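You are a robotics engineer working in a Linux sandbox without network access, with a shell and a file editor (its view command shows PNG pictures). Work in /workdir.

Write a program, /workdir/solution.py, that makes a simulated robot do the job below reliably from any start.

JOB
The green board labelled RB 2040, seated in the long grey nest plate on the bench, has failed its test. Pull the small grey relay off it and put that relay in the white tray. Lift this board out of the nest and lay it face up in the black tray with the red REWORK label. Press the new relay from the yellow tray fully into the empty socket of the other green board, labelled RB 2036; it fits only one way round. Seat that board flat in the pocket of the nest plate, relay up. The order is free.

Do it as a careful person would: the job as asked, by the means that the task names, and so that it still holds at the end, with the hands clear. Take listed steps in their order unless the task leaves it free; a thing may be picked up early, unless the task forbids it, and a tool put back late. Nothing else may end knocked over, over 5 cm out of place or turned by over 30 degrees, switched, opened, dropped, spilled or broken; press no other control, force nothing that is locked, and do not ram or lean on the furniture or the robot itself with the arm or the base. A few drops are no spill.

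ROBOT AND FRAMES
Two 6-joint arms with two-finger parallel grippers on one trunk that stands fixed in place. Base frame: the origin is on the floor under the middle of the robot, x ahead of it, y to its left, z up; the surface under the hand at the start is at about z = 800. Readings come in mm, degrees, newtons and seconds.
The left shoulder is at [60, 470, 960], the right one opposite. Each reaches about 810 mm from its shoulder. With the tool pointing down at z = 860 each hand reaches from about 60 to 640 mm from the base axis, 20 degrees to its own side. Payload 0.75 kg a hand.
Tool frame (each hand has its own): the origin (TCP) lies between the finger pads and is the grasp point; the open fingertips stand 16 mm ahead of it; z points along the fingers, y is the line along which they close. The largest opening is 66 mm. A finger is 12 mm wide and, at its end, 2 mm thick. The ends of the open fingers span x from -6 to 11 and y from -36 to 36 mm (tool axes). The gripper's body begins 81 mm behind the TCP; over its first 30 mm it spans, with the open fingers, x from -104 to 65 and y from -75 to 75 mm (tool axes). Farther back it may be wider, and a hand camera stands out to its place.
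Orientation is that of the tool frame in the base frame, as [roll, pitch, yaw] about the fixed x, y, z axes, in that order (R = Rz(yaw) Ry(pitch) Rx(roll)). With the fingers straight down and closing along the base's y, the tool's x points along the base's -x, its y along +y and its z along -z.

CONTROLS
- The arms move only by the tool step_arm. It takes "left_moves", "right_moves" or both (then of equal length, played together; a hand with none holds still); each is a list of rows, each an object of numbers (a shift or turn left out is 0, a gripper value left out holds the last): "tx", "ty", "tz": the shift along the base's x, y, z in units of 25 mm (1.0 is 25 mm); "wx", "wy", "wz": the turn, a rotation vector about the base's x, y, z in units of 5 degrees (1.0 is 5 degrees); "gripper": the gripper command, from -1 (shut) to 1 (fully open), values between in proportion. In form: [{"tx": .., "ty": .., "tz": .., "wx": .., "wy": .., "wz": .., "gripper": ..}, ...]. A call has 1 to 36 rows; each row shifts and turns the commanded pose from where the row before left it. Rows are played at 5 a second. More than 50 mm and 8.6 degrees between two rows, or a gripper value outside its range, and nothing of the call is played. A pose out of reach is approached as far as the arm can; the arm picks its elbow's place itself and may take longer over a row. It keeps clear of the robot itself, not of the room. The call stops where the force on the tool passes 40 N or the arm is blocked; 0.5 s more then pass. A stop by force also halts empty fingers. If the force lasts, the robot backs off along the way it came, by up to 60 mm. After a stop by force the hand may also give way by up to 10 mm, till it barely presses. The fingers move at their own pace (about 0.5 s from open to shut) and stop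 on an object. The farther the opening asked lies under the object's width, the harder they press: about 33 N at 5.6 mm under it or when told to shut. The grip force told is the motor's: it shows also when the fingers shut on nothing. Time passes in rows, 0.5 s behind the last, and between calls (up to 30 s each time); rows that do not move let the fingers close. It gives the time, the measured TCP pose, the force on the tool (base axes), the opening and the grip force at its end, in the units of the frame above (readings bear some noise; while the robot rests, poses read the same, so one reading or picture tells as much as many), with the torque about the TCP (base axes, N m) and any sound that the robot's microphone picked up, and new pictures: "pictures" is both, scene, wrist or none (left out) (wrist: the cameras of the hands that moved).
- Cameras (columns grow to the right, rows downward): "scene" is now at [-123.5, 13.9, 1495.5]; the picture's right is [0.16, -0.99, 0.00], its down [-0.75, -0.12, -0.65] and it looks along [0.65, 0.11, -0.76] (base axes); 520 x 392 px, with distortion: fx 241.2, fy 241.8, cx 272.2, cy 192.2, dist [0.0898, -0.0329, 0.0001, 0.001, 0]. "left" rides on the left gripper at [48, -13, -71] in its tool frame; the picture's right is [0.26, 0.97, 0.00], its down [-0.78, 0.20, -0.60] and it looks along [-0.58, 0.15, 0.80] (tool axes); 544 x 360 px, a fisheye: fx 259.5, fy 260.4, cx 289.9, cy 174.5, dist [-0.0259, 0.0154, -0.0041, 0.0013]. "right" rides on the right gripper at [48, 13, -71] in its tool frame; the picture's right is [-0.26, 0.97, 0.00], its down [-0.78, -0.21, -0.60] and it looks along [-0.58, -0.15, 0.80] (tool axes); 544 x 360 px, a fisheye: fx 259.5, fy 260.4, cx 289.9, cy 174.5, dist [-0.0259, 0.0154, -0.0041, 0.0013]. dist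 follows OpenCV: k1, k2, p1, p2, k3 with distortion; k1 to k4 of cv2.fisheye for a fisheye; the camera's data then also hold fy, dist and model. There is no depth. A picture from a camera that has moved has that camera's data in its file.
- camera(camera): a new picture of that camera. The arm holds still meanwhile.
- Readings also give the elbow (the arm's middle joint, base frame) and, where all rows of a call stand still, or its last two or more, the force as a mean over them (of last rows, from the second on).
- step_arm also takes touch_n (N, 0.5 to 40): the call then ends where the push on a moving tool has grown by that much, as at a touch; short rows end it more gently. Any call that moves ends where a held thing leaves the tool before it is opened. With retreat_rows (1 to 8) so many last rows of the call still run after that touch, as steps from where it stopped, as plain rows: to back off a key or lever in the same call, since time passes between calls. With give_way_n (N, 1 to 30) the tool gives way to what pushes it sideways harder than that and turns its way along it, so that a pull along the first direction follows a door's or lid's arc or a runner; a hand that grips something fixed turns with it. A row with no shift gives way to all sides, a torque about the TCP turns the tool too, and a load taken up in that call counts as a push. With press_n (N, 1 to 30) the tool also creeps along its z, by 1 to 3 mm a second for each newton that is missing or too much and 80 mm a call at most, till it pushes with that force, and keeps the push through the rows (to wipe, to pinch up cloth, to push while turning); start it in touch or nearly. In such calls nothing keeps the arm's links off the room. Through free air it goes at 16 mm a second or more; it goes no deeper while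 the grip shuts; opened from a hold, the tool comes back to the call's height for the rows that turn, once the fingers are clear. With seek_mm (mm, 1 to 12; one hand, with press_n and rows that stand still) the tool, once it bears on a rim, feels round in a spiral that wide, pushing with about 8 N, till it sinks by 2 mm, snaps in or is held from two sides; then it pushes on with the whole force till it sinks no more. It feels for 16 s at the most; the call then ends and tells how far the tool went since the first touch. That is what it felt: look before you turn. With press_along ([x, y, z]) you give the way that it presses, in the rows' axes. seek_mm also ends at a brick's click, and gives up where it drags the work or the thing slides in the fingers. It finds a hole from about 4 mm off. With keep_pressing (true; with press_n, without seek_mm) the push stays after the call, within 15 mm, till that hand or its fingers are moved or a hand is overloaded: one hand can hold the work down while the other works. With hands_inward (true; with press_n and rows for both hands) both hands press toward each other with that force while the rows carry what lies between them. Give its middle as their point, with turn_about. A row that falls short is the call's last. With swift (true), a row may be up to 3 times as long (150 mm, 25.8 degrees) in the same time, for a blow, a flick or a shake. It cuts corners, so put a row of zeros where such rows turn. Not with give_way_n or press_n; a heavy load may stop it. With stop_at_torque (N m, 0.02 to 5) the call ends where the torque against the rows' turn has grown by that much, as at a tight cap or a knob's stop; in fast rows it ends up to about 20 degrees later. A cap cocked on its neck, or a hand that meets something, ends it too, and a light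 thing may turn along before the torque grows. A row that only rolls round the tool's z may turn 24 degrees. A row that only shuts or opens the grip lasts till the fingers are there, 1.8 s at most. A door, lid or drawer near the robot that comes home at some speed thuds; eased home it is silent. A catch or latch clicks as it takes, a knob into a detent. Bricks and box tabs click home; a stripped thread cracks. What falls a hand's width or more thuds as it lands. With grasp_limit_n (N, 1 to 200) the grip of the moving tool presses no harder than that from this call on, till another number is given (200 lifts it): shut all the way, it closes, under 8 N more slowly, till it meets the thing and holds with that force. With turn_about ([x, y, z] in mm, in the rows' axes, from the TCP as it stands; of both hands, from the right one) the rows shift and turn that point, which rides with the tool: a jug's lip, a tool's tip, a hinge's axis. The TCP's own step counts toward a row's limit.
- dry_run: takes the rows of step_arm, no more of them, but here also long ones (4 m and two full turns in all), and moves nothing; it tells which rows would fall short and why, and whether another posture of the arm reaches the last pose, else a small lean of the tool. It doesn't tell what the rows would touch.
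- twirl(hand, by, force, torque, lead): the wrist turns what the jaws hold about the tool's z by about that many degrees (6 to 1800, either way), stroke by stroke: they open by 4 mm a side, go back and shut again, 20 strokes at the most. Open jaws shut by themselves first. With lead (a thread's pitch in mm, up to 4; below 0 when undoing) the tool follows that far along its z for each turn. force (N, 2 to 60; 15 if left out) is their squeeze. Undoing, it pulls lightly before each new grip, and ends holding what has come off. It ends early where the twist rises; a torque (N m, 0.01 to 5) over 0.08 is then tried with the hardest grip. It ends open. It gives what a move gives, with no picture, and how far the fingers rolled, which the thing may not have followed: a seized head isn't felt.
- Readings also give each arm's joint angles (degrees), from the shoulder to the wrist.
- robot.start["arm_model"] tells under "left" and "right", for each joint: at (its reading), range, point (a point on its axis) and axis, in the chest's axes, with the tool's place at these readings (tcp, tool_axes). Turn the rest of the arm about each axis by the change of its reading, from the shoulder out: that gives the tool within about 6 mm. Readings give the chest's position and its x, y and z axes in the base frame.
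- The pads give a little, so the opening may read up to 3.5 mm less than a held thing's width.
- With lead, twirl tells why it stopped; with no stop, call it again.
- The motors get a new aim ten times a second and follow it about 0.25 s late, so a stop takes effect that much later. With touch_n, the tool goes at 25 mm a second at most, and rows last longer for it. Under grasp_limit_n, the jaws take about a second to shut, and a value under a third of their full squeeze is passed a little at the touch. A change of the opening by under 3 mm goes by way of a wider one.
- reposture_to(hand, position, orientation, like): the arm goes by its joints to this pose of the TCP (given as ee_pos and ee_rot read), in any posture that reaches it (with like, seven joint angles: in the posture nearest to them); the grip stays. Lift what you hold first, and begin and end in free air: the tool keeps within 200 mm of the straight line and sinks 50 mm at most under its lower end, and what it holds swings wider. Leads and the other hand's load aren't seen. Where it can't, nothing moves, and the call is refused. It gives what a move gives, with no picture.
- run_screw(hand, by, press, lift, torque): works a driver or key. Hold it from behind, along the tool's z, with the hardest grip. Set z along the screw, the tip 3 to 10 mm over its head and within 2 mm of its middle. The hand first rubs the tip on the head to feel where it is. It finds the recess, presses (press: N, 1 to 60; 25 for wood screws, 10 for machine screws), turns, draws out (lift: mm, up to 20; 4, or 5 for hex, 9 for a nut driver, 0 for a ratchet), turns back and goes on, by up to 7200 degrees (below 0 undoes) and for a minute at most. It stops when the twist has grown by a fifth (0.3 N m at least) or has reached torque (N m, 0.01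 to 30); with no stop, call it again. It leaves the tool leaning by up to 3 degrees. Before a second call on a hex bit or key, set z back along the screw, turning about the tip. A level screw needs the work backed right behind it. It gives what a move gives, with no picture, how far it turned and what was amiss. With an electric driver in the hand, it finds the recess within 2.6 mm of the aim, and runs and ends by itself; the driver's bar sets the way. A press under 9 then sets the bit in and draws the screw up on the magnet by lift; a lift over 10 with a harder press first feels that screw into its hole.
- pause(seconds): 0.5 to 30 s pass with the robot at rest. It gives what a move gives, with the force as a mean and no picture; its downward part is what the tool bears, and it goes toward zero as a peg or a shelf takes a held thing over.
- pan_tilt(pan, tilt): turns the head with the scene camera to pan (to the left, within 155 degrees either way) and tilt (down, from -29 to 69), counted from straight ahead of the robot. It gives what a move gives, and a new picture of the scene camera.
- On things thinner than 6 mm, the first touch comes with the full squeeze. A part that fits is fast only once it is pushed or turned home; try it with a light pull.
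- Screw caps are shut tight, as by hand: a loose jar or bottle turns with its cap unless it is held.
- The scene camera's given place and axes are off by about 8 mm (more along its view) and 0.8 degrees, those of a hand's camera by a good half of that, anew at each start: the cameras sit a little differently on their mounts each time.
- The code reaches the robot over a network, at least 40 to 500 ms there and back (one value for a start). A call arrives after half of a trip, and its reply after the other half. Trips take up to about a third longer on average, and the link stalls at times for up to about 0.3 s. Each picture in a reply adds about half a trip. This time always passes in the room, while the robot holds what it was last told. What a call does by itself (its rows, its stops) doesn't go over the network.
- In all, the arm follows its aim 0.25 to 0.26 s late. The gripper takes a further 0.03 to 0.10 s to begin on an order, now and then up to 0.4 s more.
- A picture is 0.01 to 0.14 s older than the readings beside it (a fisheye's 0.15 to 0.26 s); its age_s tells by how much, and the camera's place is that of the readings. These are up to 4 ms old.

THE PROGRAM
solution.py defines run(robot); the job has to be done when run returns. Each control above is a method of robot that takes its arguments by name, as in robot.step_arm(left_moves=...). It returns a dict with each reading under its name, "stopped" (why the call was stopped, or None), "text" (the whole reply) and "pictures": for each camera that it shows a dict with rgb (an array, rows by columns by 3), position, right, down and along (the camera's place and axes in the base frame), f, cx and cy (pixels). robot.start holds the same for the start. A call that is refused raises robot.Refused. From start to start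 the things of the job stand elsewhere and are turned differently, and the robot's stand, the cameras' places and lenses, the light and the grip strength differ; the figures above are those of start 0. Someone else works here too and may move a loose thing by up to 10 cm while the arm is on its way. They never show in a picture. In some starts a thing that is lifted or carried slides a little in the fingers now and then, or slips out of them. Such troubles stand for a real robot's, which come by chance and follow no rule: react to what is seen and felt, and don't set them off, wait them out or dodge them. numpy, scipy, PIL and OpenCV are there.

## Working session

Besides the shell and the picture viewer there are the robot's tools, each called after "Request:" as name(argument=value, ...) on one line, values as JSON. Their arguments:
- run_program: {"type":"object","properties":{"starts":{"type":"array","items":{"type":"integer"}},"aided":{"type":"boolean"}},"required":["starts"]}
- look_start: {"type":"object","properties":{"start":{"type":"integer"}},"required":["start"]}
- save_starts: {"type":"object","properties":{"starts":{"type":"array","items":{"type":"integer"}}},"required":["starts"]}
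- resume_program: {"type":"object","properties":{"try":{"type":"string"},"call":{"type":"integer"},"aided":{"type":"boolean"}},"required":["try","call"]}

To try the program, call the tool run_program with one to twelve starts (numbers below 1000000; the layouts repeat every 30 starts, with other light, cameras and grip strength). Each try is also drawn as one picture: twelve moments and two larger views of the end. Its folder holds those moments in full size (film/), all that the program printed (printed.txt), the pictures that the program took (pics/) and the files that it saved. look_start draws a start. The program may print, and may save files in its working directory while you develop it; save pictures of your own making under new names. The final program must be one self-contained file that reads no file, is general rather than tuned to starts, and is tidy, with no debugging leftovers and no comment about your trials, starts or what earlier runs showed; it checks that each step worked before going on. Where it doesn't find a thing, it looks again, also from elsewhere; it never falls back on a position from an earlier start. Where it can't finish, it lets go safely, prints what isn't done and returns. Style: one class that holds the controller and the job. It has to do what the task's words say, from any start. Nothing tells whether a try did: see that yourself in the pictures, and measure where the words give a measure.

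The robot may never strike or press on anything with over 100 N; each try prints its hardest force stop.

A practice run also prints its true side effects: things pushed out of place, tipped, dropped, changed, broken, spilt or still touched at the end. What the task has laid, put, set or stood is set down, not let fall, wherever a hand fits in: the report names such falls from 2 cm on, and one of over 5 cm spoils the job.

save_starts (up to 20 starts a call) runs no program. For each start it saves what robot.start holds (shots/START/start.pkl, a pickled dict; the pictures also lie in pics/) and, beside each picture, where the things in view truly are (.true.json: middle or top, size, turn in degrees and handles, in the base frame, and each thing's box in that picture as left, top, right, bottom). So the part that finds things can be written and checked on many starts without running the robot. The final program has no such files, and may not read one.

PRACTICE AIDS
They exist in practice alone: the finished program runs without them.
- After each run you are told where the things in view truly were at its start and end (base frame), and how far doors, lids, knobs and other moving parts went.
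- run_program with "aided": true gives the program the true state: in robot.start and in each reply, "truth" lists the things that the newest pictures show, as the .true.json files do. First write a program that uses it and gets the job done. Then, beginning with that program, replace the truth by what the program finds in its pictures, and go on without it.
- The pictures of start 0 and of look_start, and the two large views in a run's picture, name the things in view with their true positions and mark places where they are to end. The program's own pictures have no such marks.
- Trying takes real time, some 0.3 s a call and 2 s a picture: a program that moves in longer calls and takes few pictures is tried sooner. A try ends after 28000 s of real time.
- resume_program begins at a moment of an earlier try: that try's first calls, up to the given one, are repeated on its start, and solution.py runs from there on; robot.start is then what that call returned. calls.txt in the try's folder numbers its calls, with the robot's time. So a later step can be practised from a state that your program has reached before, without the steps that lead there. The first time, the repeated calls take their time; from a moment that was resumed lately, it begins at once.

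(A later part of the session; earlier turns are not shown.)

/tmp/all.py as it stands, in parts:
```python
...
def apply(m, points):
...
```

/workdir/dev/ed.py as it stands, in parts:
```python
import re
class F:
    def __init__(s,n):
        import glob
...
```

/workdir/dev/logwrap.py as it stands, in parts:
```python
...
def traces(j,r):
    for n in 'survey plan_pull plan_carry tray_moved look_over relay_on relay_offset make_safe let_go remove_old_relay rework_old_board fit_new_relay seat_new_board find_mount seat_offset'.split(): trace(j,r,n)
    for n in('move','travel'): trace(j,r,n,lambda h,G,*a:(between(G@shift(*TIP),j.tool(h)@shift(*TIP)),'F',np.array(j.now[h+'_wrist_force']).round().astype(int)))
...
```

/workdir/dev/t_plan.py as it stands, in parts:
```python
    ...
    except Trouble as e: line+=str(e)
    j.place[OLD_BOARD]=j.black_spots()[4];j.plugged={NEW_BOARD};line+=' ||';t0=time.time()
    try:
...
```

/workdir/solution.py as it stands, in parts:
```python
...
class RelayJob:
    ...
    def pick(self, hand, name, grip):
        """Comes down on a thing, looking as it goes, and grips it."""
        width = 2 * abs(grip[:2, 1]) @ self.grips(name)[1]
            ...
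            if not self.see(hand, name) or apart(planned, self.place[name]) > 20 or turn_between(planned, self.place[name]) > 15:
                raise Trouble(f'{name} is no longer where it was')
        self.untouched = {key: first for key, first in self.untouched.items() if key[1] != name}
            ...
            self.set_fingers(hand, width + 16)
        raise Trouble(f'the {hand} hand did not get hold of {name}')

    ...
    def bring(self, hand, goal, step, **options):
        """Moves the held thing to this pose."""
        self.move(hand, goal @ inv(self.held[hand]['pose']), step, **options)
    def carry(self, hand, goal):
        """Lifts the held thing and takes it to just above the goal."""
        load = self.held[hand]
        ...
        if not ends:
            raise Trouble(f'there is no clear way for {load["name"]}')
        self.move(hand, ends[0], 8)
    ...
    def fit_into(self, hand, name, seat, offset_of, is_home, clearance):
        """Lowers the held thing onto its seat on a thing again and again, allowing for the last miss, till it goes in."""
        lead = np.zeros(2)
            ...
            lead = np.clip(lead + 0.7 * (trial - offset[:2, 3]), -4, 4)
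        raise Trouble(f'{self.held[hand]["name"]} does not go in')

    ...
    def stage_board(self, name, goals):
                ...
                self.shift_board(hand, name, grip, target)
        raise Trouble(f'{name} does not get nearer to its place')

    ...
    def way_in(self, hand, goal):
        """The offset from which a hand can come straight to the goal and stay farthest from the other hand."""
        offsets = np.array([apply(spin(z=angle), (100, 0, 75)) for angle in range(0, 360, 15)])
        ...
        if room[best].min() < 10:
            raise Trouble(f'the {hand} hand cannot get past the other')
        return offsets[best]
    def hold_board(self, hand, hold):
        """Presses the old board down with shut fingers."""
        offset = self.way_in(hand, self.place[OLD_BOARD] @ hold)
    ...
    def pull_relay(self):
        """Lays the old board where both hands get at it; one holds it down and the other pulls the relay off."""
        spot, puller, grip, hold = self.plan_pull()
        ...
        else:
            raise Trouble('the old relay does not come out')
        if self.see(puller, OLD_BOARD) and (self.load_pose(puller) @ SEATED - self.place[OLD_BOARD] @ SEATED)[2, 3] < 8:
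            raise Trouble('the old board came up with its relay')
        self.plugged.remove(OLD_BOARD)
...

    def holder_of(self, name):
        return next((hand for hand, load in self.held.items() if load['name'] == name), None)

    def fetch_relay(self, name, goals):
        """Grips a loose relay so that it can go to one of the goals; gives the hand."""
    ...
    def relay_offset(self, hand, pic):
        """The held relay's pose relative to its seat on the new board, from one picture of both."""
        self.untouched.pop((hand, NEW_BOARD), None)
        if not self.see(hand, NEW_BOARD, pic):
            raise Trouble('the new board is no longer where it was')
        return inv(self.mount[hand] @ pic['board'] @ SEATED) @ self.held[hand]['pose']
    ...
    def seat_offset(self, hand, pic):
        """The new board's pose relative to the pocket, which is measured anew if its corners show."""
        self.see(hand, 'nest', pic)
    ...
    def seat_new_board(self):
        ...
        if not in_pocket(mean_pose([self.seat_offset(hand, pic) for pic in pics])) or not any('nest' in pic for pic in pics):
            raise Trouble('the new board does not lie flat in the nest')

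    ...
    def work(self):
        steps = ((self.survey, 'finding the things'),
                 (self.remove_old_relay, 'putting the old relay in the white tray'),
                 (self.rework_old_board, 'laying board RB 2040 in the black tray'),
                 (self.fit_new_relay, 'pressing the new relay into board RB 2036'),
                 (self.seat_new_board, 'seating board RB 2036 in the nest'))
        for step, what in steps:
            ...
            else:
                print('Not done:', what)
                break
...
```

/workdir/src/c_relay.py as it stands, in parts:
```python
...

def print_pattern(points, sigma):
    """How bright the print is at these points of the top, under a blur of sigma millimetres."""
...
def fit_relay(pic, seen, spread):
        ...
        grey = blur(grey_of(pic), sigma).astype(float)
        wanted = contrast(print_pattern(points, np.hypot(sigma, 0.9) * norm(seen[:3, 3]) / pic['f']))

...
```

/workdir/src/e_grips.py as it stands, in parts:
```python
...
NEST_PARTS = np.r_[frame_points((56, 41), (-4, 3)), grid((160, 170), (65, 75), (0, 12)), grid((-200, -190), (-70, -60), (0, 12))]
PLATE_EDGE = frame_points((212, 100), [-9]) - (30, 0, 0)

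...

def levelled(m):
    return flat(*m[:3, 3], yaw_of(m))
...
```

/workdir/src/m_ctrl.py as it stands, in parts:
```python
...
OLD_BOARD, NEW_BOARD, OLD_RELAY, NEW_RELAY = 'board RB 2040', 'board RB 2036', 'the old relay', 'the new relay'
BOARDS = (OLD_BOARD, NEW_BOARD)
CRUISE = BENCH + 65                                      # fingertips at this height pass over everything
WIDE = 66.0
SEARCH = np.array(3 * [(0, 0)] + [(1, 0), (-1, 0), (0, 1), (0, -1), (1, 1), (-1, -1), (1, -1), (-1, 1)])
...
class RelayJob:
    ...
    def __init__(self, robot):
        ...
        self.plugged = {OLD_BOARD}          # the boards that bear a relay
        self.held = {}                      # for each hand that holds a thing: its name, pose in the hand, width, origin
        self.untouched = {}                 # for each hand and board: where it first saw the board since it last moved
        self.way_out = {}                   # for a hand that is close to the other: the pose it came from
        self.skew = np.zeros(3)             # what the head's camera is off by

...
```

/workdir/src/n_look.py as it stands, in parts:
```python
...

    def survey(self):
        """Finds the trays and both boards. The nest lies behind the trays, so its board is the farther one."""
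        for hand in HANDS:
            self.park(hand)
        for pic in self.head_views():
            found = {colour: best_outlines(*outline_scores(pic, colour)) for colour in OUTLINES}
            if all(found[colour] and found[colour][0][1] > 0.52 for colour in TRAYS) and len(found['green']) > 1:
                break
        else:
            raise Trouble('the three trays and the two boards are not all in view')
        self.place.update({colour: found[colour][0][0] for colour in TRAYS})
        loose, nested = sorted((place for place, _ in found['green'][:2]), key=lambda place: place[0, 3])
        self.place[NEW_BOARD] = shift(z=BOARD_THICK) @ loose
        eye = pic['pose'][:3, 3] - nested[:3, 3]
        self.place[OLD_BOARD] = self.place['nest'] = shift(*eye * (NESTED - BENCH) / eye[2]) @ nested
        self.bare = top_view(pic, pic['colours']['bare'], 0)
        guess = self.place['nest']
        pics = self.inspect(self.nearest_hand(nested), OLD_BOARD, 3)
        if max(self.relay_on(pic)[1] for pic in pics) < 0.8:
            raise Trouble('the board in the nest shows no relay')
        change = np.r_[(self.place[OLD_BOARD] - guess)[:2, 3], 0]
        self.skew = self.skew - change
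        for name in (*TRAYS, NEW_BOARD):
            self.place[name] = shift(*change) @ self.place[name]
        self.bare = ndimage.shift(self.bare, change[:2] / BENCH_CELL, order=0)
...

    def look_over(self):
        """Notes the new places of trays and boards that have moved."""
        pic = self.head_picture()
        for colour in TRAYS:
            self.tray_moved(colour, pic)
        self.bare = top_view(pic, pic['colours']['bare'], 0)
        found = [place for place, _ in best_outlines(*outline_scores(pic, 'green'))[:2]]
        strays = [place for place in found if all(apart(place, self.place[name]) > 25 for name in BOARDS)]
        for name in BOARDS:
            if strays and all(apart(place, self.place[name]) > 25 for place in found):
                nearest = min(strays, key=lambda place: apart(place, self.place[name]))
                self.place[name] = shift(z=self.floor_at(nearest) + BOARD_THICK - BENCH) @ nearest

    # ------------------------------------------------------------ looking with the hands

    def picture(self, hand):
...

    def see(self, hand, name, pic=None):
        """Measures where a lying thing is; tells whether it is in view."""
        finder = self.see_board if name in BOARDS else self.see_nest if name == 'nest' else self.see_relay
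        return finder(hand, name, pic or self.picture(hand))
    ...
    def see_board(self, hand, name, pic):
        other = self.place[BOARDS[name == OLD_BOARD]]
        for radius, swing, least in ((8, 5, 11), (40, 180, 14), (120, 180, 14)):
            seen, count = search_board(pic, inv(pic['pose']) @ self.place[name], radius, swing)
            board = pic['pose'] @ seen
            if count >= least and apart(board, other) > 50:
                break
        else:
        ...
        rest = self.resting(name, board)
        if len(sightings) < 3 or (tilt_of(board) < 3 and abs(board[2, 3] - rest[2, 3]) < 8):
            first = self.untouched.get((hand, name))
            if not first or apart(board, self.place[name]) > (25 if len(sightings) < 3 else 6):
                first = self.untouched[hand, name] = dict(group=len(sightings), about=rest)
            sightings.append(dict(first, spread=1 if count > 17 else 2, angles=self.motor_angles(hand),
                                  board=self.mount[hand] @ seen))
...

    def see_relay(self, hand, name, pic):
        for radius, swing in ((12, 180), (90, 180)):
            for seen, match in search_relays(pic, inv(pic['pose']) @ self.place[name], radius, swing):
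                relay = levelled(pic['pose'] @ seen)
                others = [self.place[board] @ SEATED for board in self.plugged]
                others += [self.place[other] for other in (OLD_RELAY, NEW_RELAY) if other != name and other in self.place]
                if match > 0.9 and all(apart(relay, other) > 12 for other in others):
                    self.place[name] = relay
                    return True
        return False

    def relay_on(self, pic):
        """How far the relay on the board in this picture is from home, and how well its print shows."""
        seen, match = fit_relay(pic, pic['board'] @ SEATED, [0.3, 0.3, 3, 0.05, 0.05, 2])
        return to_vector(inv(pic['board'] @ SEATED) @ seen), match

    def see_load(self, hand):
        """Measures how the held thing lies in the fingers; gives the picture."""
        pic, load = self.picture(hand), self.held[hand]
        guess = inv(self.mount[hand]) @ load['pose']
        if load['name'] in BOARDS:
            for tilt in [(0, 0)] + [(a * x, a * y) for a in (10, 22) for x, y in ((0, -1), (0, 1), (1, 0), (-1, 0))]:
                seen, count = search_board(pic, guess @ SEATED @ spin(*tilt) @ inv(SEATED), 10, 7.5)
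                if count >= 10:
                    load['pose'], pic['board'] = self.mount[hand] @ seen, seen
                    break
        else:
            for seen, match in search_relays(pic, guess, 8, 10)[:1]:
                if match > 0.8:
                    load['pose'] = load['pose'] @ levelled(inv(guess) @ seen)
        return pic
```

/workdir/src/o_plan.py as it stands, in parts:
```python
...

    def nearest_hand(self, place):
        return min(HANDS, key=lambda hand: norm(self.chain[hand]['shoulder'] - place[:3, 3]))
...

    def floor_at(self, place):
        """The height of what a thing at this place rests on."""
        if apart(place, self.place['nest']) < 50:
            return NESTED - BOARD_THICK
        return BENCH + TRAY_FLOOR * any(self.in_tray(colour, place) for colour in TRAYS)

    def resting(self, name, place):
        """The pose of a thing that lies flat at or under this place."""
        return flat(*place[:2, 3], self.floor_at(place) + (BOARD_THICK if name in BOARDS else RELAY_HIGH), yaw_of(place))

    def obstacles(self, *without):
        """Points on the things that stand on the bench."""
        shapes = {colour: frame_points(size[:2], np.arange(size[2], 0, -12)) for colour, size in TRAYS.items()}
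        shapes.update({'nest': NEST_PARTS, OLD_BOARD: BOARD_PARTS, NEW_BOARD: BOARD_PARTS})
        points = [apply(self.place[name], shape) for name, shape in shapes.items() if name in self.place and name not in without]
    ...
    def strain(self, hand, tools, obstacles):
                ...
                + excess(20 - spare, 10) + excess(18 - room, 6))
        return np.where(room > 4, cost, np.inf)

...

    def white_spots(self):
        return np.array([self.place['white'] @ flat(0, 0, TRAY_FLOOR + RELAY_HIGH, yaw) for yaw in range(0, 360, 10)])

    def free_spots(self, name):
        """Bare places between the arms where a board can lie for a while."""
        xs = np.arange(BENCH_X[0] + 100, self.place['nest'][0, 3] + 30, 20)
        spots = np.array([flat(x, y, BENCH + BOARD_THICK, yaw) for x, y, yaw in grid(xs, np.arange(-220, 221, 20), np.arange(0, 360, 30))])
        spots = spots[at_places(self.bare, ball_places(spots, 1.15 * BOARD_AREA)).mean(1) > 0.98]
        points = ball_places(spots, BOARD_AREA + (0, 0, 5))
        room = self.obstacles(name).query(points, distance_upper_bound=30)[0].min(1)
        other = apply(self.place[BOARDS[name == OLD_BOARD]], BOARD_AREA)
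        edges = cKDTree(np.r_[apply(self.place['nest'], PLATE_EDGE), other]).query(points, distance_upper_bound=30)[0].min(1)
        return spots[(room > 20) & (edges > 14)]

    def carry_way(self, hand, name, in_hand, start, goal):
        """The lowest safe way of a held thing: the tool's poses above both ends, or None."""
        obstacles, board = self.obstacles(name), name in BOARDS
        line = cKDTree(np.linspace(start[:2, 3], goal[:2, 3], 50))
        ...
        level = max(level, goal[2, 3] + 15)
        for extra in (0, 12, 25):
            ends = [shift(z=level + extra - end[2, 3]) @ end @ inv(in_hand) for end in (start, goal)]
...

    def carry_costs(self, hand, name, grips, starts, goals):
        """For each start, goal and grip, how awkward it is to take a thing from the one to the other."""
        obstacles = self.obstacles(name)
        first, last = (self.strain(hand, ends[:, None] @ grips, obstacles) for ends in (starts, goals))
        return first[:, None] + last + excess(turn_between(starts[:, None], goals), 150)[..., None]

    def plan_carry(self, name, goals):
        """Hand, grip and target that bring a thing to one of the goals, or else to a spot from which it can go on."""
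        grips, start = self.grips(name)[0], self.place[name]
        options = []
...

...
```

```bash
cd /workdir; cp -r src old/src_018; cd dev; python - <<'E'
from ed import F
with F('relay') as f:
    f.fn('search_relays','''
def search_relays(pic, guess, radius, turns):
    """Relays within radius of a guessed pose in the camera's frame, and turned from it in one of these ways.

    Gives pairs of pose and correlation."""
    cell, eye = 0.5, inv(guess)[:3, 3]
    across = np.arange(-radius - 16, radius + 16.1, cell)
    view = sample(grey_of(pic), project(pic, apply(guess, grid(across, across, [0])))).reshape(len(across), -1)
    view = blur(view, 0.8) - blur(view, 3.0)
    patch = grid(np.arange(-16, 16.1, cell), np.arange(-16, 16.1, cell), [0]).reshape(65, 65, 3)
    canvas, guesses = print_canvas(0.9 * norm(eye) / pic['f']), []
    for turn, scale in product(turns, (0.96, 1.0, 1.04)):
        origin, points = apply(inv(turn), eye), apply(inv(turn), patch / scale)
        if origin[2] < 0.3 * norm(eye):
            continue
        points = origin + (points - origin) * origin[2] / np.maximum(origin[2] - points[..., 2:], 1)
        window = (abs(points[..., :2]) < (12.7, 3.8)).all(-1).astype(np.float32)
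        pattern = print_at(canvas, points)
        pattern = (blur(pattern, 0.8) - blur(pattern, 3.0)) * window
        energy = cv2.matchTemplate(view * view + 0.5, window, cv2.TM_CCORR)
        match = cv2.matchTemplate(view, pattern / norm(pattern), cv2.TM_CCORR) / np.sqrt(np.maximum(energy, 1))
        for i, j in np.argwhere((match == cv2.dilate(match, np.ones((31, 31)))) & (match > 0.4)):
            place = np.array([i * cell - radius, j * cell - radius, 0])
            guesses.append((match[i, j], guess @ shift(*eye + (place - eye) / scale) @ turn))
    guesses.sort(key=lambda found: -found[0])
    return [fit_relay(pic, seen, [3, 3, 2, 0.05, 0.05, 5]) for _, seen in guesses[:8]]


def body_light(pic, seen):
    """How bright the picture is, on a log scale, where a relay at this pose would have its dark body."""
    points = grid(np.linspace(-12, 12, 7), (-4.5, 0, 4.5), (-1.5, -6, -10.5))
    return np.log(sample(grey_of(pic), project(pic, apply(seen, points))) + 30).mean()
''')
    f.fn('print_pattern','''
def print_canvas(sigma):
    """A picture of the print, 20 pixels to the millimetre, under a blur of sigma millimetres."""
    canvas = np.zeros((320, 640), np.float32)
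    strokes = [np.round(20 * np.add(stroke, (16, 8))).astype(np.int32) for stroke in PRINT]
    cv2.polylines(canvas, strokes, False, 1.0, 15)
    return blur(canvas, 20 * sigma)


def print_at(canvas, points):
    return sample(canvas, 20 * (points[..., :2] + (16, 8)))
''')
    f.rep("print_pattern(points, np.hypot(sigma, 0.9) * norm(seen[:3, 3]) / pic['f'])","print_at(print_canvas(np.hypot(sigma, 0.9) * norm(seen[:3, 3]) / pic['f']), points)")
with F('geom') as f:
    f.rep("import re\n","import re\nfrom itertools import product\n")
with F('grips') as f:
    f.rep("PLATE_EDGE = frame_points((212, 100), [-9]) - (30, 0, 0)","PLATE_HALF, PLATE_MIDDLE, PLATE_THICK = (212, 100), np.array([-30, 0, 0]), 3.0\nPLATE_EDGE = frame_points(PLATE_HALF, [-9]) + PLATE_MIDDLE")
with F('ctrl') as f:
    f.rep("BOARDS = (OLD_BOARD, NEW_BOARD)\n","BOARDS = (OLD_BOARD, NEW_BOARD)\nRELAY_OF = {OLD_BOARD: OLD_RELAY, NEW_BOARD: NEW_RELAY}\n")
    f.rep("""its name, pose in the hand, width, origin
        self.untouched = {}                 # for each hand and board: where it first saw the board since it last moved""","""its name, pose in the hand and width
        self.first_seen = {}                # for each hand and thing: how it first saw the thing since that last moved
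        self.finished = set()               # the things that were seen in their final places""")
    f.rep("        self.skew = np.zeros(3)  ","        self.bare = np.zeros((len(BENCH_X), len(BENCH_Y)), np.float32)      # 1 where nothing lies on the bench\n        self.skew = np.zeros(3)  ")
    f.rep("        self.way_out = {}  ","        self.shunned = []                   # poses of the hands at which something went wrong\n        self.way_out = {}  ")
with F('look') as f:
    f.fn('survey','''
    def survey(self):
        """Finds the trays and both boards. The nest lies behind the trays, so its board is the farther one."""
        for pic in self.head_views():
            found = {colour: best_outlines(*outline_scores(pic, colour)) for colour in OUTLINES}
            if all(found[colour] and found[colour][0][1] > 0.52 for colour in TRAYS) and len(found['green']) > 1:
                break
        else:
            raise Trouble('the three trays and the two boards are not all in view')
        self.place.update({colour: found[colour][0][0] for colour in TRAYS})
        loose, nested = sorted((place for place, _ in found['green'][:2]), key=lambda place: place[0, 3])
        self.place[NEW_BOARD] = shift(z=BOARD_THICK) @ loose
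        eye = pic['pose'][:3, 3] - nested[:3, 3]
        guess = self.place[OLD_BOARD] = self.place['nest'] = shift(*eye * (NESTED - BENCH) / eye[2]) @ nested
        self.locate(OLD_BOARD)
        if OLD_BOARD not in self.plugged:
            raise Trouble('the board in the nest shows no relay')
        change = np.r_[(self.place[OLD_BOARD] - guess)[:2, 3], 0]
        self.skew = self.skew - change
        for name in (*TRAYS, NEW_BOARD):
            self.place[name] = shift(*change) @ self.place[name]
        self.place['nest'] = self.place[OLD_BOARD]
        self.place[NEW_RELAY] = self.resting(NEW_RELAY, self.place['yellow'])
''')
    f.fn('tray_moved','''
    def has_moved(self, name, scores, yaws):
        """Tells from the scores of its outline whether a tray or a board has moved, and notes where to."""
        before, others = self.place[name], [self.place[other] for other in BOARDS if other != name and name in BOARDS]
        nearby = [(place, score) for place, score in best_outlines(scores, yaws)
                  if apart(place, before) < 140 and all(apart(place, other) > 50 for other in others)]
        stayed = at_places(ndimage.maximum_filter(scores, 17 if name in BOARDS else 7), before[None, :3, 3])[0]
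        if not nearby or nearby[0][1] < max(0.45, stayed + 0.08):
            return False
        yaw = yaw_of(before) + wrap(yaw_of(nearby[0][0]) - yaw_of(before), 180)
        change = flat(*nearby[0][0][:2, 3], before[2, 3], yaw) @ inv(before)
        contents = [thing for thing in (*BOARDS, OLD_RELAY, NEW_RELAY)
                    if name in TRAYS and thing in self.place and self.in_tray(name, self.place[thing])]
        for thing in [name] + contents:
            self.place[thing] = change @ self.place[thing]
            self.forget(thing)
        return True
''')
    f.fn('look_over','''
    def look_over(self):
        """Notes the new places of trays and boards that have been moved; tells whether there are any."""
        pic = self.head_picture()
        self.bare = np.where(top_view(pic, pic['open'], 0) > 0.99, top_view(pic, pic['colours']['bare'], 0), self.bare)
        scores = {colour: outline_scores(pic, colour) for colour in OUTLINES}
        return any([self.has_moved(name, *scores[name if name in TRAYS else 'green'])
                    for name in (*TRAYS, *BOARDS) if not self.holder_of(name)])

    def forget(self, name):
        """Notes that a thing has to be looked at anew."""
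        self.finished.discard(name)
        for hand in HANDS:
            self.first_seen.pop((hand, name), None)
''')
    f.rep('''    def see(self, hand, name, pic=None):''','''    def locate(self, name):
        """Makes sure that a thing has been seen since it last may have moved; of a board, also what its socket holds."""
        if self.holder_of(name) or any((hand, name) in self.first_seen for hand in HANDS):
            return
        pics = self.inspect(self.nearest_hand(self.place[name]), name, 3 if name in BOARDS else 1)
        if name in BOARDS:
            heights = [height for height, match in map(relay_height, pics) if match > 0.8]
            if heights and abs(np.median(heights)) < 1.0:
                self.plugged.add(name)
                self.place.pop(RELAY_OF[name], None)
            elif name in self.plugged:
                self.plugged.remove(name)
                self.place[RELAY_OF[name]] = self.place[name] @ SEATED
                self.forget(RELAY_OF[name])

    def see(self, hand, name, pic=None):''')
    f.s=f.s.replace('self.untouched','self.first_seen')
    f.rep('''        if len(sightings) < 3 or (tilt_of(board) < 3 and abs(board[2, 3] - rest[2, 3]) < 8):
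            first = self.first_seen.get((hand, name))
            if not first or apart(board, self.place[name]) > (25 if len(sightings) < 3 else 6):
                first = self.first_seen[hand, name] = dict(group=len(sightings), about=rest)
''','''        first = self.first_seen.get((hand, name))
        if not first or apart(board, self.place[name]) > (25 if len(sightings) < 3 else 6):
            first = self.first_seen[hand, name] = dict(group=len(self.given[hand]), about=rest)
        if len(sightings) < 3 or (tilt_of(board) < 3 and abs(board[2, 3] - rest[2, 3]) < 8):
''')
    f.rep('''        for radius, swing, least in ((8, 5, 11), (40, 180, 14), (120, 180, 14)):
            seen, count = search_board(pic, inv(pic['pose']) @ self.place[name], radius, swing)
            board = pic['pose'] @ seen
            if count >= least and apart(board, other) > 50:
''','''        leaning = [self.resting(name, self.place[name]) @ shift(z=10) @ lean for lean in leans(15)]
        searches = [(self.place[name], *reach) for reach in ((8, 5), (40, 180), (120, 180))]
        for guess, radius, swing in searches + [(guess, 60, 60) for guess in leaning]:
            seen, count = search_board(pic, inv(pic['pose']) @ guess, radius, swing)
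            board = pic['pose'] @ seen
            if count >= (11 if radius < 10 else 14) and apart(board, other) > 50:
''')
    f.fn('see_relay','''
    def see_relay(self, hand, name, pic):
        """Looks for the relay's print nearby and then farther off. One that fell may lean or lie on its side."""
        others = [self.place[board] @ SEATED for board in self.plugged]
        others += [self.place[other] for other in RELAY_OF.values() if other != name and other in self.place]
        guess = inv(pic['pose']) @ levelled(self.place[name])

        def search(about, radius, rolls):
            found = [relay for roll in rolls for relay in
                     search_relays(pic, about, radius, [spin(z=yaw) @ spin(x=roll) for yaw in range(0, 360, 5)])]
            found = [(match - 0.2 * body_light(pic, seen), pic['pose'] @ seen) for seen, match in found if match > 0.86]
            found = [(score, relay) for score, relay in found if all(apart(relay, other) > 12 for other in others)]
            return max(found, key=lambda relay: relay[0], default=(0, None))[1]

        rolls = (0, 30, -30, 90, -90)
        tiles = [(guess @ shift(*corner), 32, (90, -90)) for corner in grid((0, 60, -60), (0, 60, -60), [-4])]
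        for about, radius, first_rolls in [(guess, 12, rolls), (guess, 110, [0])] + tiles:
            relay = search(about, radius, first_rolls)
            if relay is not None and radius > 12:
                relay = search(inv(pic['pose']) @ levelled(relay), 4, rolls)
            if relay is not None:
                self.place[name], self.first_seen[hand, name] = relay, dict(about=relay)
                return True
        return False
''')
    f.fn('relay_on','')
    f.rep('''            for tilt in [(0, 0)] + [(a * x, a * y) for a in (10, 22) for x, y in ((0, -1), (0, 1), (1, 0), (-1, 0))]:
                seen, count = search_board(pic, guess @ SEATED @ spin(*tilt) @ inv(SEATED), 10, 7.5)
''','''            for lean in [pose()] + leans(10) + leans(22):
                seen, count = search_board(pic, guess @ SEATED @ lean @ inv(SEATED), 10, 7.5)
''')
    f.rep('''            for seen, match in search_relays(pic, guess, 8, 10)[:1]:
                if match > 0.8:
                    load['pose'] = load['pose'] @ levelled(inv(guess) @ seen)
''','''            best = 0.8
            for pivot in (0, 8, -8, 16, -16, 26, -26):
                turns = [spin(z=yaw) @ spin(*pivot * load['pose'][1, :3]) for yaw in range(-10, 11, 5)]
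                for seen, match in search_relays(pic, guess, 8, turns)[:2]:
                    if match - 0.02 * bool(pivot) > best:
                        best, pic['relay'] = match - 0.02 * bool(pivot), seen
            load['pose'] = self.mount[hand] @ pic.get('relay', guess)
''')
with F('relay') as f:
    f.s=f.s.rstrip('\n')+'''


def relay_height(pic):
    """How far the relay on the board in this picture stands above its seat, and how well its print shows."""
    seen, match = fit_relay(pic, pic['board'] @ SEATED, [0.3, 0.3, 3, 0.05, 0.05, 2])
    return (inv(pic['board'] @ SEATED) @ seen)[2, 3], match


'''
    f.rep("def search_relays(pic, guess, radius, turns):","def search_relays(pic, guess, radius, turns, count):")
    f.rep("Gives pairs of pose and correlation.","Gives pose and correlation of the count likeliest.")
    f.rep("guesses[:8]","guesses[:count]")
with F('look') as f:
    f.rep("search_relays(pic, guess, 8, turns)[:2]","search_relays(pic, guess, 8, turns, 2)")
    f.rep("for yaw in range(0, 360, 5)])]","for yaw in range(0, 360, 5)], 3 + radius // 10)]")
with F('grips') as f:
    f.rep("def levelled(m):",'''def leans(angle):
    """Turns that tip a thing by this angle to each of its sides."""
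    return [spin(angle * x, angle * y) for x, y in ((0, -1), (0, 1), (1, 0), (-1, 0))]


def levelled(m):''')
with F('plan') as f:
    f.fn('floor_at','''
    def floor_at(self, place):
        """The height of what a thing at this place rests on."""
        if apart(place, self.place['nest']) < 50:
            return NESTED - BOARD_THICK
        if np.all(abs((inv(self.place['nest']) @ place)[:3, 3] - PLATE_MIDDLE)[:2] < PLATE_HALF):
            return BENCH + PLATE_THICK
        return BENCH + TRAY_FLOOR * any(self.in_tray(colour, place) for colour in TRAYS)
''')
    f.rep('''        shapes = {colour: frame_points(size[:2], np.arange(size[2], 0, -12)) for colour, size in TRAYS.items()}
''','''        shapes = {colour: np.concatenate([frame_points(np.add(size[:2], doubt), np.arange(size[2], 0, -12)) for doubt in (-6, 4)])
                  for colour, size in TRAYS.items()}
''')
    f.rep('''        return np.where(room > 4, cost, np.inf)''','''        for tool in self.shunned:
            cost += 4 * (turn_between(tools, tool) < 30) * (norm(tools[..., :3, 3] - tool[:3, 3], axis=-1) < 60)
        return np.where(room > 4, cost, np.inf)''')
    f.rep('''    def nearest_hand(self, place):''','''    def holder_of(self, name):
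        return next((hand for hand, load in self.held.items() if load['name'] == name), None)

    def nearest_hand(self, place):''')
    f.fn('black_spots','''
    def goals(self, name):
        """The poses in which a thing may end."""
        if name == OLD_RELAY:
            spots = [self.place['white'] @ flat(x, y, TRAY_FLOOR + RELAY_HIGH, yaw)
                     for x, y in ((0, 0), (20, 0), (-20, 0), (0, 15), (0, -15)) for yaw in range(0, 360, 15)]
        elif name == OLD_BOARD:
            spots = [self.place['black'] @ flat(x, 0, TRAY_FLOOR + BOARD_THICK, yaw)
                     for x, yaw in grid((0, 25, -25, 50, -50), (0, 180))]
        else:
            spots = [self.place[NEW_BOARD] @ SEATED if name == NEW_RELAY else self.place['nest']]
        return np.array(spots)
''')
    f.fn('white_spots','')
    f.fn('free_spots','''
    def free_spots(self, name):
        """Bare places between the arms where a thing can lie for a while."""
        area = BOARD_AREA * (1 if name in BOARDS else 0.5)
        xs = np.arange(BENCH_X[0] + 100, self.place['nest'][0, 3] + 30, 20)
        spots = np.array([self.resting(name, shift(x, y)) for x, y in grid(xs, np.arange(-220, 221, 20))])
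        spots = np.concatenate([spots @ spin(z=yaw) for yaw in range(0, 360, 30)])
        spots = spots[at_places(self.bare, ball_places(spots, 1.15 * area)).mean(1) > 0.98]
        points = ball_places(spots, area)
        room = self.obstacles(name).query(points, distance_upper_bound=30)[0].min(1)
        edges = [apply(self.place[board], BOARD_AREA) for board in BOARDS if board != name]
        edges = cKDTree(np.concatenate(edges + [apply(self.place['nest'], PLATE_EDGE)])[:, :2])
        return spots[(room > 16) & (edges.query(points[..., :2], distance_upper_bound=30)[0].min(1) > 13)]
''')
    f.rep("for extra in (0, 12, 25):","for extra in (0, 12, 25, 40):")
    f.fn('carry_costs','''
    def carry_costs(self, hand, name, grips, starts, goals):
        """For each start, goal and grip, how awkward it is to take a thing from the one to the other."""
        obstacles = self.obstacles(name)
        first, last = (self.strain(hand, ends[:, None] @ grips, obstacles) for ends in (starts, goals))
        if len(grips) == 1:
            first[:] = 0
        elif name not in BOARDS:
            first += 2 * abs(grips[:, 0, 1])                # a relay lies truer when it is gripped across
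        return first[:, None] + last + excess(turn_between(starts[:, None], goals), 150)[..., None]
''')
    f.fn('plan_carry','''
    def plan_carry(self, name, goals):
        """Hand, grip and target that bring a thing to one of the goals, or else to a spot from which it can go on."""
        grips, holder, spots = self.grips(name)[0], self.holder_of(name), self.free_spots(name)
        start = self.load_pose(holder) if holder else self.place[name]
        onward = np.min([self.carry_costs(hand, name, grips, spots, goals).min((1, 2)) for hand in HANDS], axis=0)
        direct = np.inf if name == NEW_RELAY and tilt_of(start) > 20 else 0
        targets, extra = np.r_[goals, spots], np.r_[np.full(len(goals), direct), onward + 6]
        options = []
        for hand, choice in [(holder, inv(self.held[holder]['pose'])[None])] if holder else product(HANDS, [grips]):
            cost = self.carry_costs(hand, name, choice, start[None], targets)[0] + extra[:, None]
            options += [(cost[i, g], hand, choice[g], i) for i, g in np.argwhere(np.isfinite(cost))]
        for _, hand, grip, i in sorted(options, key=lambda option: option[0])[:300]:
            if self.carry_way(hand, name, inv(grip), start, targets[i]):
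                return hand, grip, targets[i], i < len(goals)
        raise Trouble(f'no hand can take {name} to its place')
''')
    f.rep("self.black_spots()","self.goals(OLD_BOARD)");f.rep("self.white_spots()","self.goals(OLD_RELAY)[:24]")
E
cat > ../src/p_job.py <<'E'
    # ------------------------------------------------------------ handling things

    def reach_down(self, hand, goal):
        """Comes down to the goal. The same move misses alike each time, so a large miss is allowed for in another go."""
        aim = goal
        for tolerance in (1.6, 1.6, np.inf):
            self.move(hand, aim, 3, free=False)
            miss = self.tips(hand) - apply(goal, TIP)
            if abs(miss).max() < tolerance:
                return
            aim = shift(*np.clip(-0.7 * miss, -3, 3)) @ aim
            self.move(hand, shift(z=13) @ aim, 4, free=False)

    def pick(self, hand, name, grip):
        """Comes down on a thing, looking as it goes, and grips it."""
        width = 2 * abs(grip[:2, 1]) @ self.grips(name)[1]
        planned = self.place[name]
        self.park(OTHER[hand])
        for height in (45, 13):
            goal = shift(z=height) @ self.place[name] @ grip
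            if height > 30:
                self.travel(hand, goal, width + 16)
            else:
                self.move(hand, goal, 10)
            if not self.see(hand, name) and tilt_of(planned) < 20:
                raise Trouble(f'{name} does not show under the {hand} hand')
            if apart(planned, self.place[name]) > 20 or abs(wrap(yaw_of(planned) - yaw_of(self.place[name]))) > 15:
                raise Trouble(f'{name} is no longer where it was')
        self.forget(name)
        for rise in (0, 1.5, 3):
            self.reach_down(hand, shift(z=rise) @ self.place[name] @ grip)
            in_hand = inv(self.tool(hand)) @ self.place[name]
            self.set_fingers(hand, 0)
            if abs(self.gap(hand) - width) < 2.2:
                self.held[hand] = dict(name=name, pose=in_hand, width=width)
                return
            self.set_fingers(hand, width + 16)
            self.move(hand, shift(z=13) @ self.tool(hand), 4, free=False)
        raise Trouble(f'the {hand} hand did not get hold of {name}')

    def load_pose(self, hand):
        return self.tool(hand) @ self.held[hand]['pose']

    def bring(self, hand, goal, step, **options):
        """Moves the held thing to this pose."""
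        self.move(hand, goal @ inv(self.held[hand]['pose']), step, **options)

    def carry(self, hand, goal):
        """Lifts the held thing and takes it to just above the goal."""
        load = self.held[hand]
        ends = self.carry_way(hand, load['name'], load['pose'], self.load_pose(hand), goal)
        if not ends:
            raise Trouble(f'there is no clear way for {load["name"]}')
        self.move(hand, ends[0], 8)
        self.move(hand, ends[1], 20)

    def take_over(self, name, spot=None):
        """Brings a thing to above its goal or this spot, by way of the bench if need be; gives the hand and the goal."""
        for _ in range(10):
            self.locate(name)
            hand, grip, target, final = self.plan_carry(name, self.goals(name) if spot is None else spot[None])
            if hand not in self.held:
                if (hand, name) not in self.first_seen:
                    self.inspect(hand, name)
                    continue
                if final and name == NEW_BOARD:
                    self.measure_nest(hand, grip)
                    target = self.place['nest']
                self.pick(hand, name, grip)
            self.carry(hand, target)
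            if self.look_over():
                if spot is not None:
                    raise Trouble('things on the bench have been moved')
            elif final:
                return hand, target
            else:
                self.put_down(hand, target)
        raise Trouble(f'{name} does not get nearer to its place')

    def lower(self, hand, goal):
        """Sets the held thing down and tells whether it got there. The arm is soft, so aiming a little low is gentle."""
        self.see_load(hand)
        self.bring(hand, shift(z=10) @ goal, 8)
        self.bring(hand, shift(z=-4) @ goal, 3, free=False)
        return (self.load_pose(hand) - goal)[2, 3] < 8

    def let_go(self, hand):
        load = self.held.pop(hand)
        self.place[load['name']] = levelled(self.tool(hand) @ load['pose'])
        self.push(hand, 0.5)
        self.set_fingers(hand, load['width'] + 16)
        self.move(hand, shift(z=20) @ self.tool(hand), 5, free=False)
        self.move(hand, shift(z=30) @ self.tool(hand), 15)

    def put_down(self, hand, goal):
        """Sets the held thing down, lets go, and looks where it has come to lie."""
        name = self.held[hand]['name']
        if not self.lower(hand, goal):
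            raise Trouble(f'something is in the way of {name}')
        self.let_go(hand)
        if not self.see(hand, name):
            self.inspect(hand, name)

    def fit_into(self, hand, name, seat, offset_of, is_home, clearance):
        """Lowers the held thing onto its seat on a thing again and again, allowing for the last miss, till it goes in."""
        lead = np.zeros(2)
        offset_of(hand, self.see_load(hand))
        self.bring(hand, shift(z=17) @ self.place[name] @ seat, 6)
        offset_of(hand, self.see_load(hand))
        for trial in clearance * SEARCH:
            goal = self.place[name] @ shift(*lead + trial) @ seat
            self.bring(hand, shift(z=12) @ goal, 4, free=False)
            self.bring(hand, shift(z=-3) @ goal, 2, free=False)
            offset = offset_of(hand, self.see_load(hand))
            if is_home(offset):
                return
            lead = np.clip(lead + 0.7 * (trial - offset[:2, 3]), -4, 4)
        raise Trouble(f'{self.held[hand]["name"]} does not go in')

    # ------------------------------------------------------------ the old board and its relay

    def way_in(self, hand, goal):
        """The offset from which a hand can come straight to the goal and stay farthest from the other hand."""
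        offsets = np.array([apply(spin(z=angle), (100, 0, 75)) for angle in range(0, 360, 15)])
        tools = np.array([[shift(*share * offset) @ goal for share in (0.25, 0.5, 0.75, 1)] for offset in offsets])
        possible = (spare_angle(inverse(self.chain[hand], tools)) > 1) & (self.room(hand, tools, self.obstacles(OLD_BOARD)) > 6)
        room = self.elbow_room(hand, tools) * possible
        best = np.argmax(room.mean(1) + room.min(1))
        if room[best].min() < 10:
            raise Trouble(f'the {hand} hand cannot get past the other')
        return offsets[best]

    def hold_board(self, hand, hold):
        """Presses the old board down with shut fingers."""
        offset = self.way_in(hand, self.place[OLD_BOARD] @ hold)
        self.travel(hand, shift(*offset) @ self.place[OLD_BOARD] @ hold, 30)
        self.way_out[hand] = self.tool(hand)
        self.move(hand, shift(*offset * (0.15, 0.15, 0.35)) @ self.place[OLD_BOARD] @ hold, 12)
        self.see(hand, OLD_BOARD)
        self.move(hand, shift(z=8) @ self.place[OLD_BOARD] @ hold, 5, opening=0)
        self.move(hand, shift(z=-2) @ self.place[OLD_BOARD] @ hold, 2, free=False)
        if self.tips(hand)[2] - self.place[OLD_BOARD][2, 3] > 11:
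            raise Trouble(f'the {hand} hand does not get down to the old board')
        self.push(hand, 10)

    def release_board(self, hand):
        out = self.way_out.pop(hand)
        self.push(hand, 0)
        self.move(hand, shift(*(out - self.tool(hand))[:3, 3] * (0.1, 0.1, 0.3)) @ self.tool(hand), 5, free=False)
        self.move(hand, out, 15)

    def pull_relay(self):
        """Lays the old board where both hands get at it; one holds it down and the other pulls the relay off."""
        spot, puller, grip, hold = self.plan_pull()
        if apart(spot, self.place[OLD_BOARD]) > 1 or turn_between(spot, self.place[OLD_BOARD]) > 1:
            self.put_down(*self.take_over(OLD_BOARD, spot))
        holder = OTHER[puller]
        for hand in (holder, puller):
            if (hand, OLD_BOARD) not in self.first_seen:
                self.inspect(hand, OLD_BOARD)
        self.pick(puller, OLD_BOARD, grip)
        self.hold_board(holder, hold)
        start = self.tool(puller)
        for rise in (22, 36):
            self.move(puller, shift(z=rise) @ start, 2.5, free=False)
            if (self.tool(puller) - start)[2, 3] > 14:
                break
        else:
            raise Trouble('the old relay does not come out')
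        relay = self.held[puller]['pose'] @ SEATED
        if 'board' in self.see_load(puller) and norm((self.held[puller]['pose'] @ SEATED - relay)[:3, 3]) < 8:
            raise Trouble('the old board came up with its relay')
        self.plugged.remove(OLD_BOARD)
        self.held[puller].update(name=OLD_RELAY, pose=relay)
        self.release_board(holder)
        self.forget(OLD_BOARD)
        self.park(holder)

    def remove_old_relay(self):
        if OLD_BOARD in self.plugged:
            self.locate(OLD_BOARD)
        if OLD_BOARD in self.plugged:
            self.pull_relay()
        self.lay_in_tray(OLD_RELAY, 'white')

    def rework_old_board(self):
        self.lay_in_tray(OLD_BOARD, 'black')

    def lay_in_tray(self, name, colour):
        def lies_well():
            place = self.place[name]
            return self.in_tray(colour, place, BOARD_AREA) and tilt_of(place) < 4 if name in BOARDS else self.in_tray(colour, place)

        self.locate(name)
        if self.holder_of(name) or not lies_well():
            self.put_down(*self.take_over(name))
        if not lies_well():
            raise Trouble(f'{name} does not lie well in the {colour} tray')

    # ------------------------------------------------------------ the new relay and its board

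    def relay_offset(self, hand, pic):
        """The held relay's pose relative to its seat on the new board, from one picture of both."""
        self.forget(NEW_BOARD)
        if not self.see(hand, NEW_BOARD, pic):
            raise Trouble('the new board is no longer where it was')
        return inv(self.mount[hand] @ pic['board'] @ SEATED) @ self.held[hand]['pose']

    def fit_new_relay(self):
        self.locate(NEW_BOARD)
        if NEW_BOARD in self.plugged:
            return
        hand, _ = self.take_over(NEW_RELAY)
        self.fit_into(hand, NEW_BOARD, SEATED, self.relay_offset, lambda offset: offset[2, 3] < 1.6, 0.6)
        self.push(hand, 10)
        self.push(hand, 0)
        self.move(hand, shift(z=8) @ self.tool(hand), 3, free=False)
        holds = self.relay_offset(hand, self.see_load(hand))[2, 3] < 2.5
        self.move(hand, shift(z=-10) @ self.tool(hand), 3, free=False)
        self.let_go(hand)
        self.forget(NEW_BOARD)
        self.locate(NEW_BOARD)
        if not holds or NEW_BOARD not in self.plugged:
            raise Trouble('the new relay is not fully home')

    def measure_nest(self, hand, grip):
        """Looks at the pocket, last from the posture in which the board will go in, since the arm's errors depend on it."""
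        self.inspect(hand, 'nest')
        self.travel(hand, shift(z=35) @ self.place['nest'] @ grip, WIDE)
        self.see(hand, 'nest')

    def seat_offset(self, hand, pic):
        """The new board's pose relative to the pocket, which is measured anew if its corners show."""
        self.see(hand, 'nest', pic)
        return inv(self.place['nest']) @ (self.load_pose(hand) if hand in self.held else pic['pose'] @ pic['board'])

    def seat_new_board(self):
        if apart(self.place[OLD_BOARD], self.place['nest']) < 100:
            raise Trouble('the old board is still in the nest')
        hand, _ = self.take_over(NEW_BOARD)
        self.fit_into(hand, 'nest', pose(), self.seat_offset, in_pocket, 1.5)
        self.let_go(hand)
        pics = self.inspect(hand, NEW_BOARD, 2)
        if not in_pocket(mean_pose([self.seat_offset(hand, pic) for pic in pics])) or not any('nest' in pic for pic in pics):
            raise Trouble('the new board does not lie flat in the nest')

    # ------------------------------------------------------------ the whole job

    def attempt(self, action, *arguments):
        """Tells whether the action worked. If it did not, everything is to be looked at anew."""
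        try:
            action(*arguments)
            return True
        except (Trouble, self.robot.Refused) as trouble:
            print('Trouble:', trouble)
            self.first_seen.clear()
            self.shunned += [self.tool(hand) for hand in HANDS]
            return False

    def set_aside(self, hand):
        """Lays the held thing back if it is still over its place, and else on a bare spot nearby."""
        load, here = self.held[hand], self.load_pose(hand)
        name = load['name']
        if name not in self.place or apart(self.place[name], here) > 15:
            spots = self.free_spots(name)
            if name in self.place:
                spots = np.r_[spots, [self.resting(name, self.place[name])]]
            cost = self.carry_costs(hand, name, inv(load['pose'])[None], here[None], spots).ravel()
            if np.isfinite(cost).any():
                self.carry(hand, spots[np.argmin(cost + norm(spots[:, :3, 3] - here[:3, 3], axis=1) / 100)])
        self.lower(hand, self.resting(name, self.load_pose(hand)))

    def clear_hands(self):
        """Sets down what the hands hold, and takes them away."""
        for hand in sorted(HANDS, key=lambda hand: hand not in self.way_out):
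            if hand in self.way_out:
                self.attempt(self.release_board, hand)
            for action in (self.set_aside, self.let_go):
                if hand in self.held:
                    self.attempt(action, hand)
            self.attempt(self.park, hand)

    def work(self):
        steps = {OLD_RELAY: (self.remove_old_relay, 'putting the old relay in the white tray'),
                 OLD_BOARD: (self.rework_old_board, 'laying board RB 2040 in the black tray'),
                 NEW_RELAY: (self.fit_new_relay, 'pressing the new relay into board RB 2036'),
                 NEW_BOARD: (self.seat_new_board, 'seating board RB 2036 in the nest')}
        tries = dict.fromkeys(steps, 0)
        for _ in range(3):
            self.clear_hands()
            if self.attempt(self.survey):
                tries = dict.fromkeys(steps, 5)
                break
        while any(tries.values()):
            self.clear_hands()
            self.attempt(self.look_over)
            name = next((name for name in steps if tries[name] and name not in self.finished), None)
            if name is None:
                break
            tries[name] -= 1
            if self.attempt(steps[name][0]):
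                self.finished.add(name)
        self.clear_hands()
        for name, (_, what) in steps.items():
            print('Done:' if name in self.finished else 'Not done:', what)
E
sed -i "s/tray_moved look_over relay_on relay_offset make_safe let_go/look_over locate set_aside relay_offset let_go/" logwrap.py; sed -i 's/j.black_spots()/j.goals(OLD_BOARD)/' t_plan.py; cd ..; ./build.sh; cd dev; (python t_plan.py 0 1 2 8 10 11 > /tmp/1.txt &) ; python t_plan.py 13 14 15 17 18 19; sleep 5; cat /tmp/1.txt
```

```text
13 nest(550,135,90) left (18,4|y0 p40) spot(380,-35,90) tray=True 1.8/e79 hold(-12,22|y120 p25) 2.3/e88 ap 24 t3 || left t0
14 nest(500,101,90) right (18,4|y0 p-32) spot(283,-189,88) tray=True 1.9/e123 hold(41,22|y-20 p42) 4.0/e52 ap 22 t3 || left t0
15 nest(500,-161,90) right (18,4|y-90 p-32) spot(500,-40,180) tray=False 1.5/e59 hold(-12,-16|y-60 p42) 3.1/e59 ap 22 t3 || right t0
17 nest(500,-114,90) right (18,4|y-90 p-32) spot(300,40,180) tray=False 1.7/e83 hold(2,-19|y-100 p42) 2.2/e104 ap 27 t3 || left right t0
18 nest(500,108,90) left (18,4|y-90 p-40) spot(330,-62,90) tray=True 3.2/e58 hold(2,-19|y-120 p25) 1.7/e62 ap 21 t3 || left t0
19 nest(500,-180,90) right (18,4|y90 p32) spot(300,160,180) tray=False 2.8/e47 hold(-12,-16|y-100 p42) 2.2/e117 ap 23 t3 || right t0
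0 nest(500,112,90) left (18,4|y-90 p-32) spot(295,-60,92) tray=True 1.6/e57 hold(2,-19|y-120 p25) 1.7/e68 ap 11 t3 || left t0
1 nest(548,60,90) left (18,4|y180 p-40) spot(357,-142,84) tray=True 4.6/e48 hold(-12,-16|y160 p25) 1.9/e108 ap 27 t3 || left t0
2 nest(550,181,90) left (18,4|y0 p40) spot(380,11,90) tray=True 1.8/e88 hold(-12,22|y120 p25) 2.3/e76 ap 24 t3 || left t0
8 nest(500,-108,90) right (18,4|y-90 p-32) spot(480,0,180) tray=False 1.7/e55 hold(2,-19|y-80 p42) 6.1/e69 ap 27 t3 || right t0
10 nest(500,129,90) right (18,4|y0 p-32) spot(330,-91,90) tray=True 1.6/e99 hold(41,22|y0 p42) 4.1/e85 ap 25 t3 || left t0
11 nest(500,-128,90) right (18,4|y-90 p-32) spot(480,-20,180) tray=False 1.5/e60 hold(2,-19|y-80 p42) 6.1/e65 ap 27 t3 || right t0
```

```bash
cd /workdir; ls; ls src dev; wc -l src/*; cat build.sh
```

```text
__pycache__
build.sh
crop.py
dev
mont.py
mounts.py
old
pics
runs
shots
solution.py
src
start0
tab.py
view
dev:
Ms.pkl
Ms2.pkl
ba0.py
ba1.py
ba2.py
base.py
e1.py
e10r.py
e2.py
e3.py
e4.py
e5.py
e5r.py
e6r.py
e7r.py
e8r.py
e9r.py
ed.py
fing.py
geo.py
kin.pkl
lib.py
logwrap.py
mkset.py
mounts.pkl
moved.py
pics.py
resume.py
set.pkl
sh.sh
sum.sh
t_a.py
t_bias.py
t_bias2.py
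t_board.py
t_dry.py
t_fric.py
t_id.py
t_kin.py
t_kp.py
t_nest.py
t_plan.py
t_rel0.py
t_rel1.py
t_rel2.py
t_rel3.py
t_scene.py
t_shape.py
t_step.py
t_top.py
t_top2.py
t_txt.py
t_white.py
top.npy

src:
a_geom.py
b_fingers.py
c_board.py
c_nest.py
c_relay.py
c_scene.py
d_arm.py
e_grips.py
m_ctrl.py
n_look.py
o_plan.py
p_job.py
z_run.py
  179 src/a_geom.py
   65 src/b_fingers.py
   85 src/c_board.py
   64 src/c_nest.py
   94 src/c_relay.py
   65 src/c_scene.py
  103 src/d_arm.py
   57 src/e_grips.py
  210 src/m_ctrl.py
  238 src/n_look.py
  160 src/o_plan.py
  305 src/p_job.py
    4 src/z_run.py
 1629 total
#!/bin/sh
cd /workdir
if [ "$1" = final ]; then cat src/[a-z]_*.py > solution.py; else cat src/[a-y]_*.py dev/logwrap.py > solution.py; fi
python -c "import solution"
```

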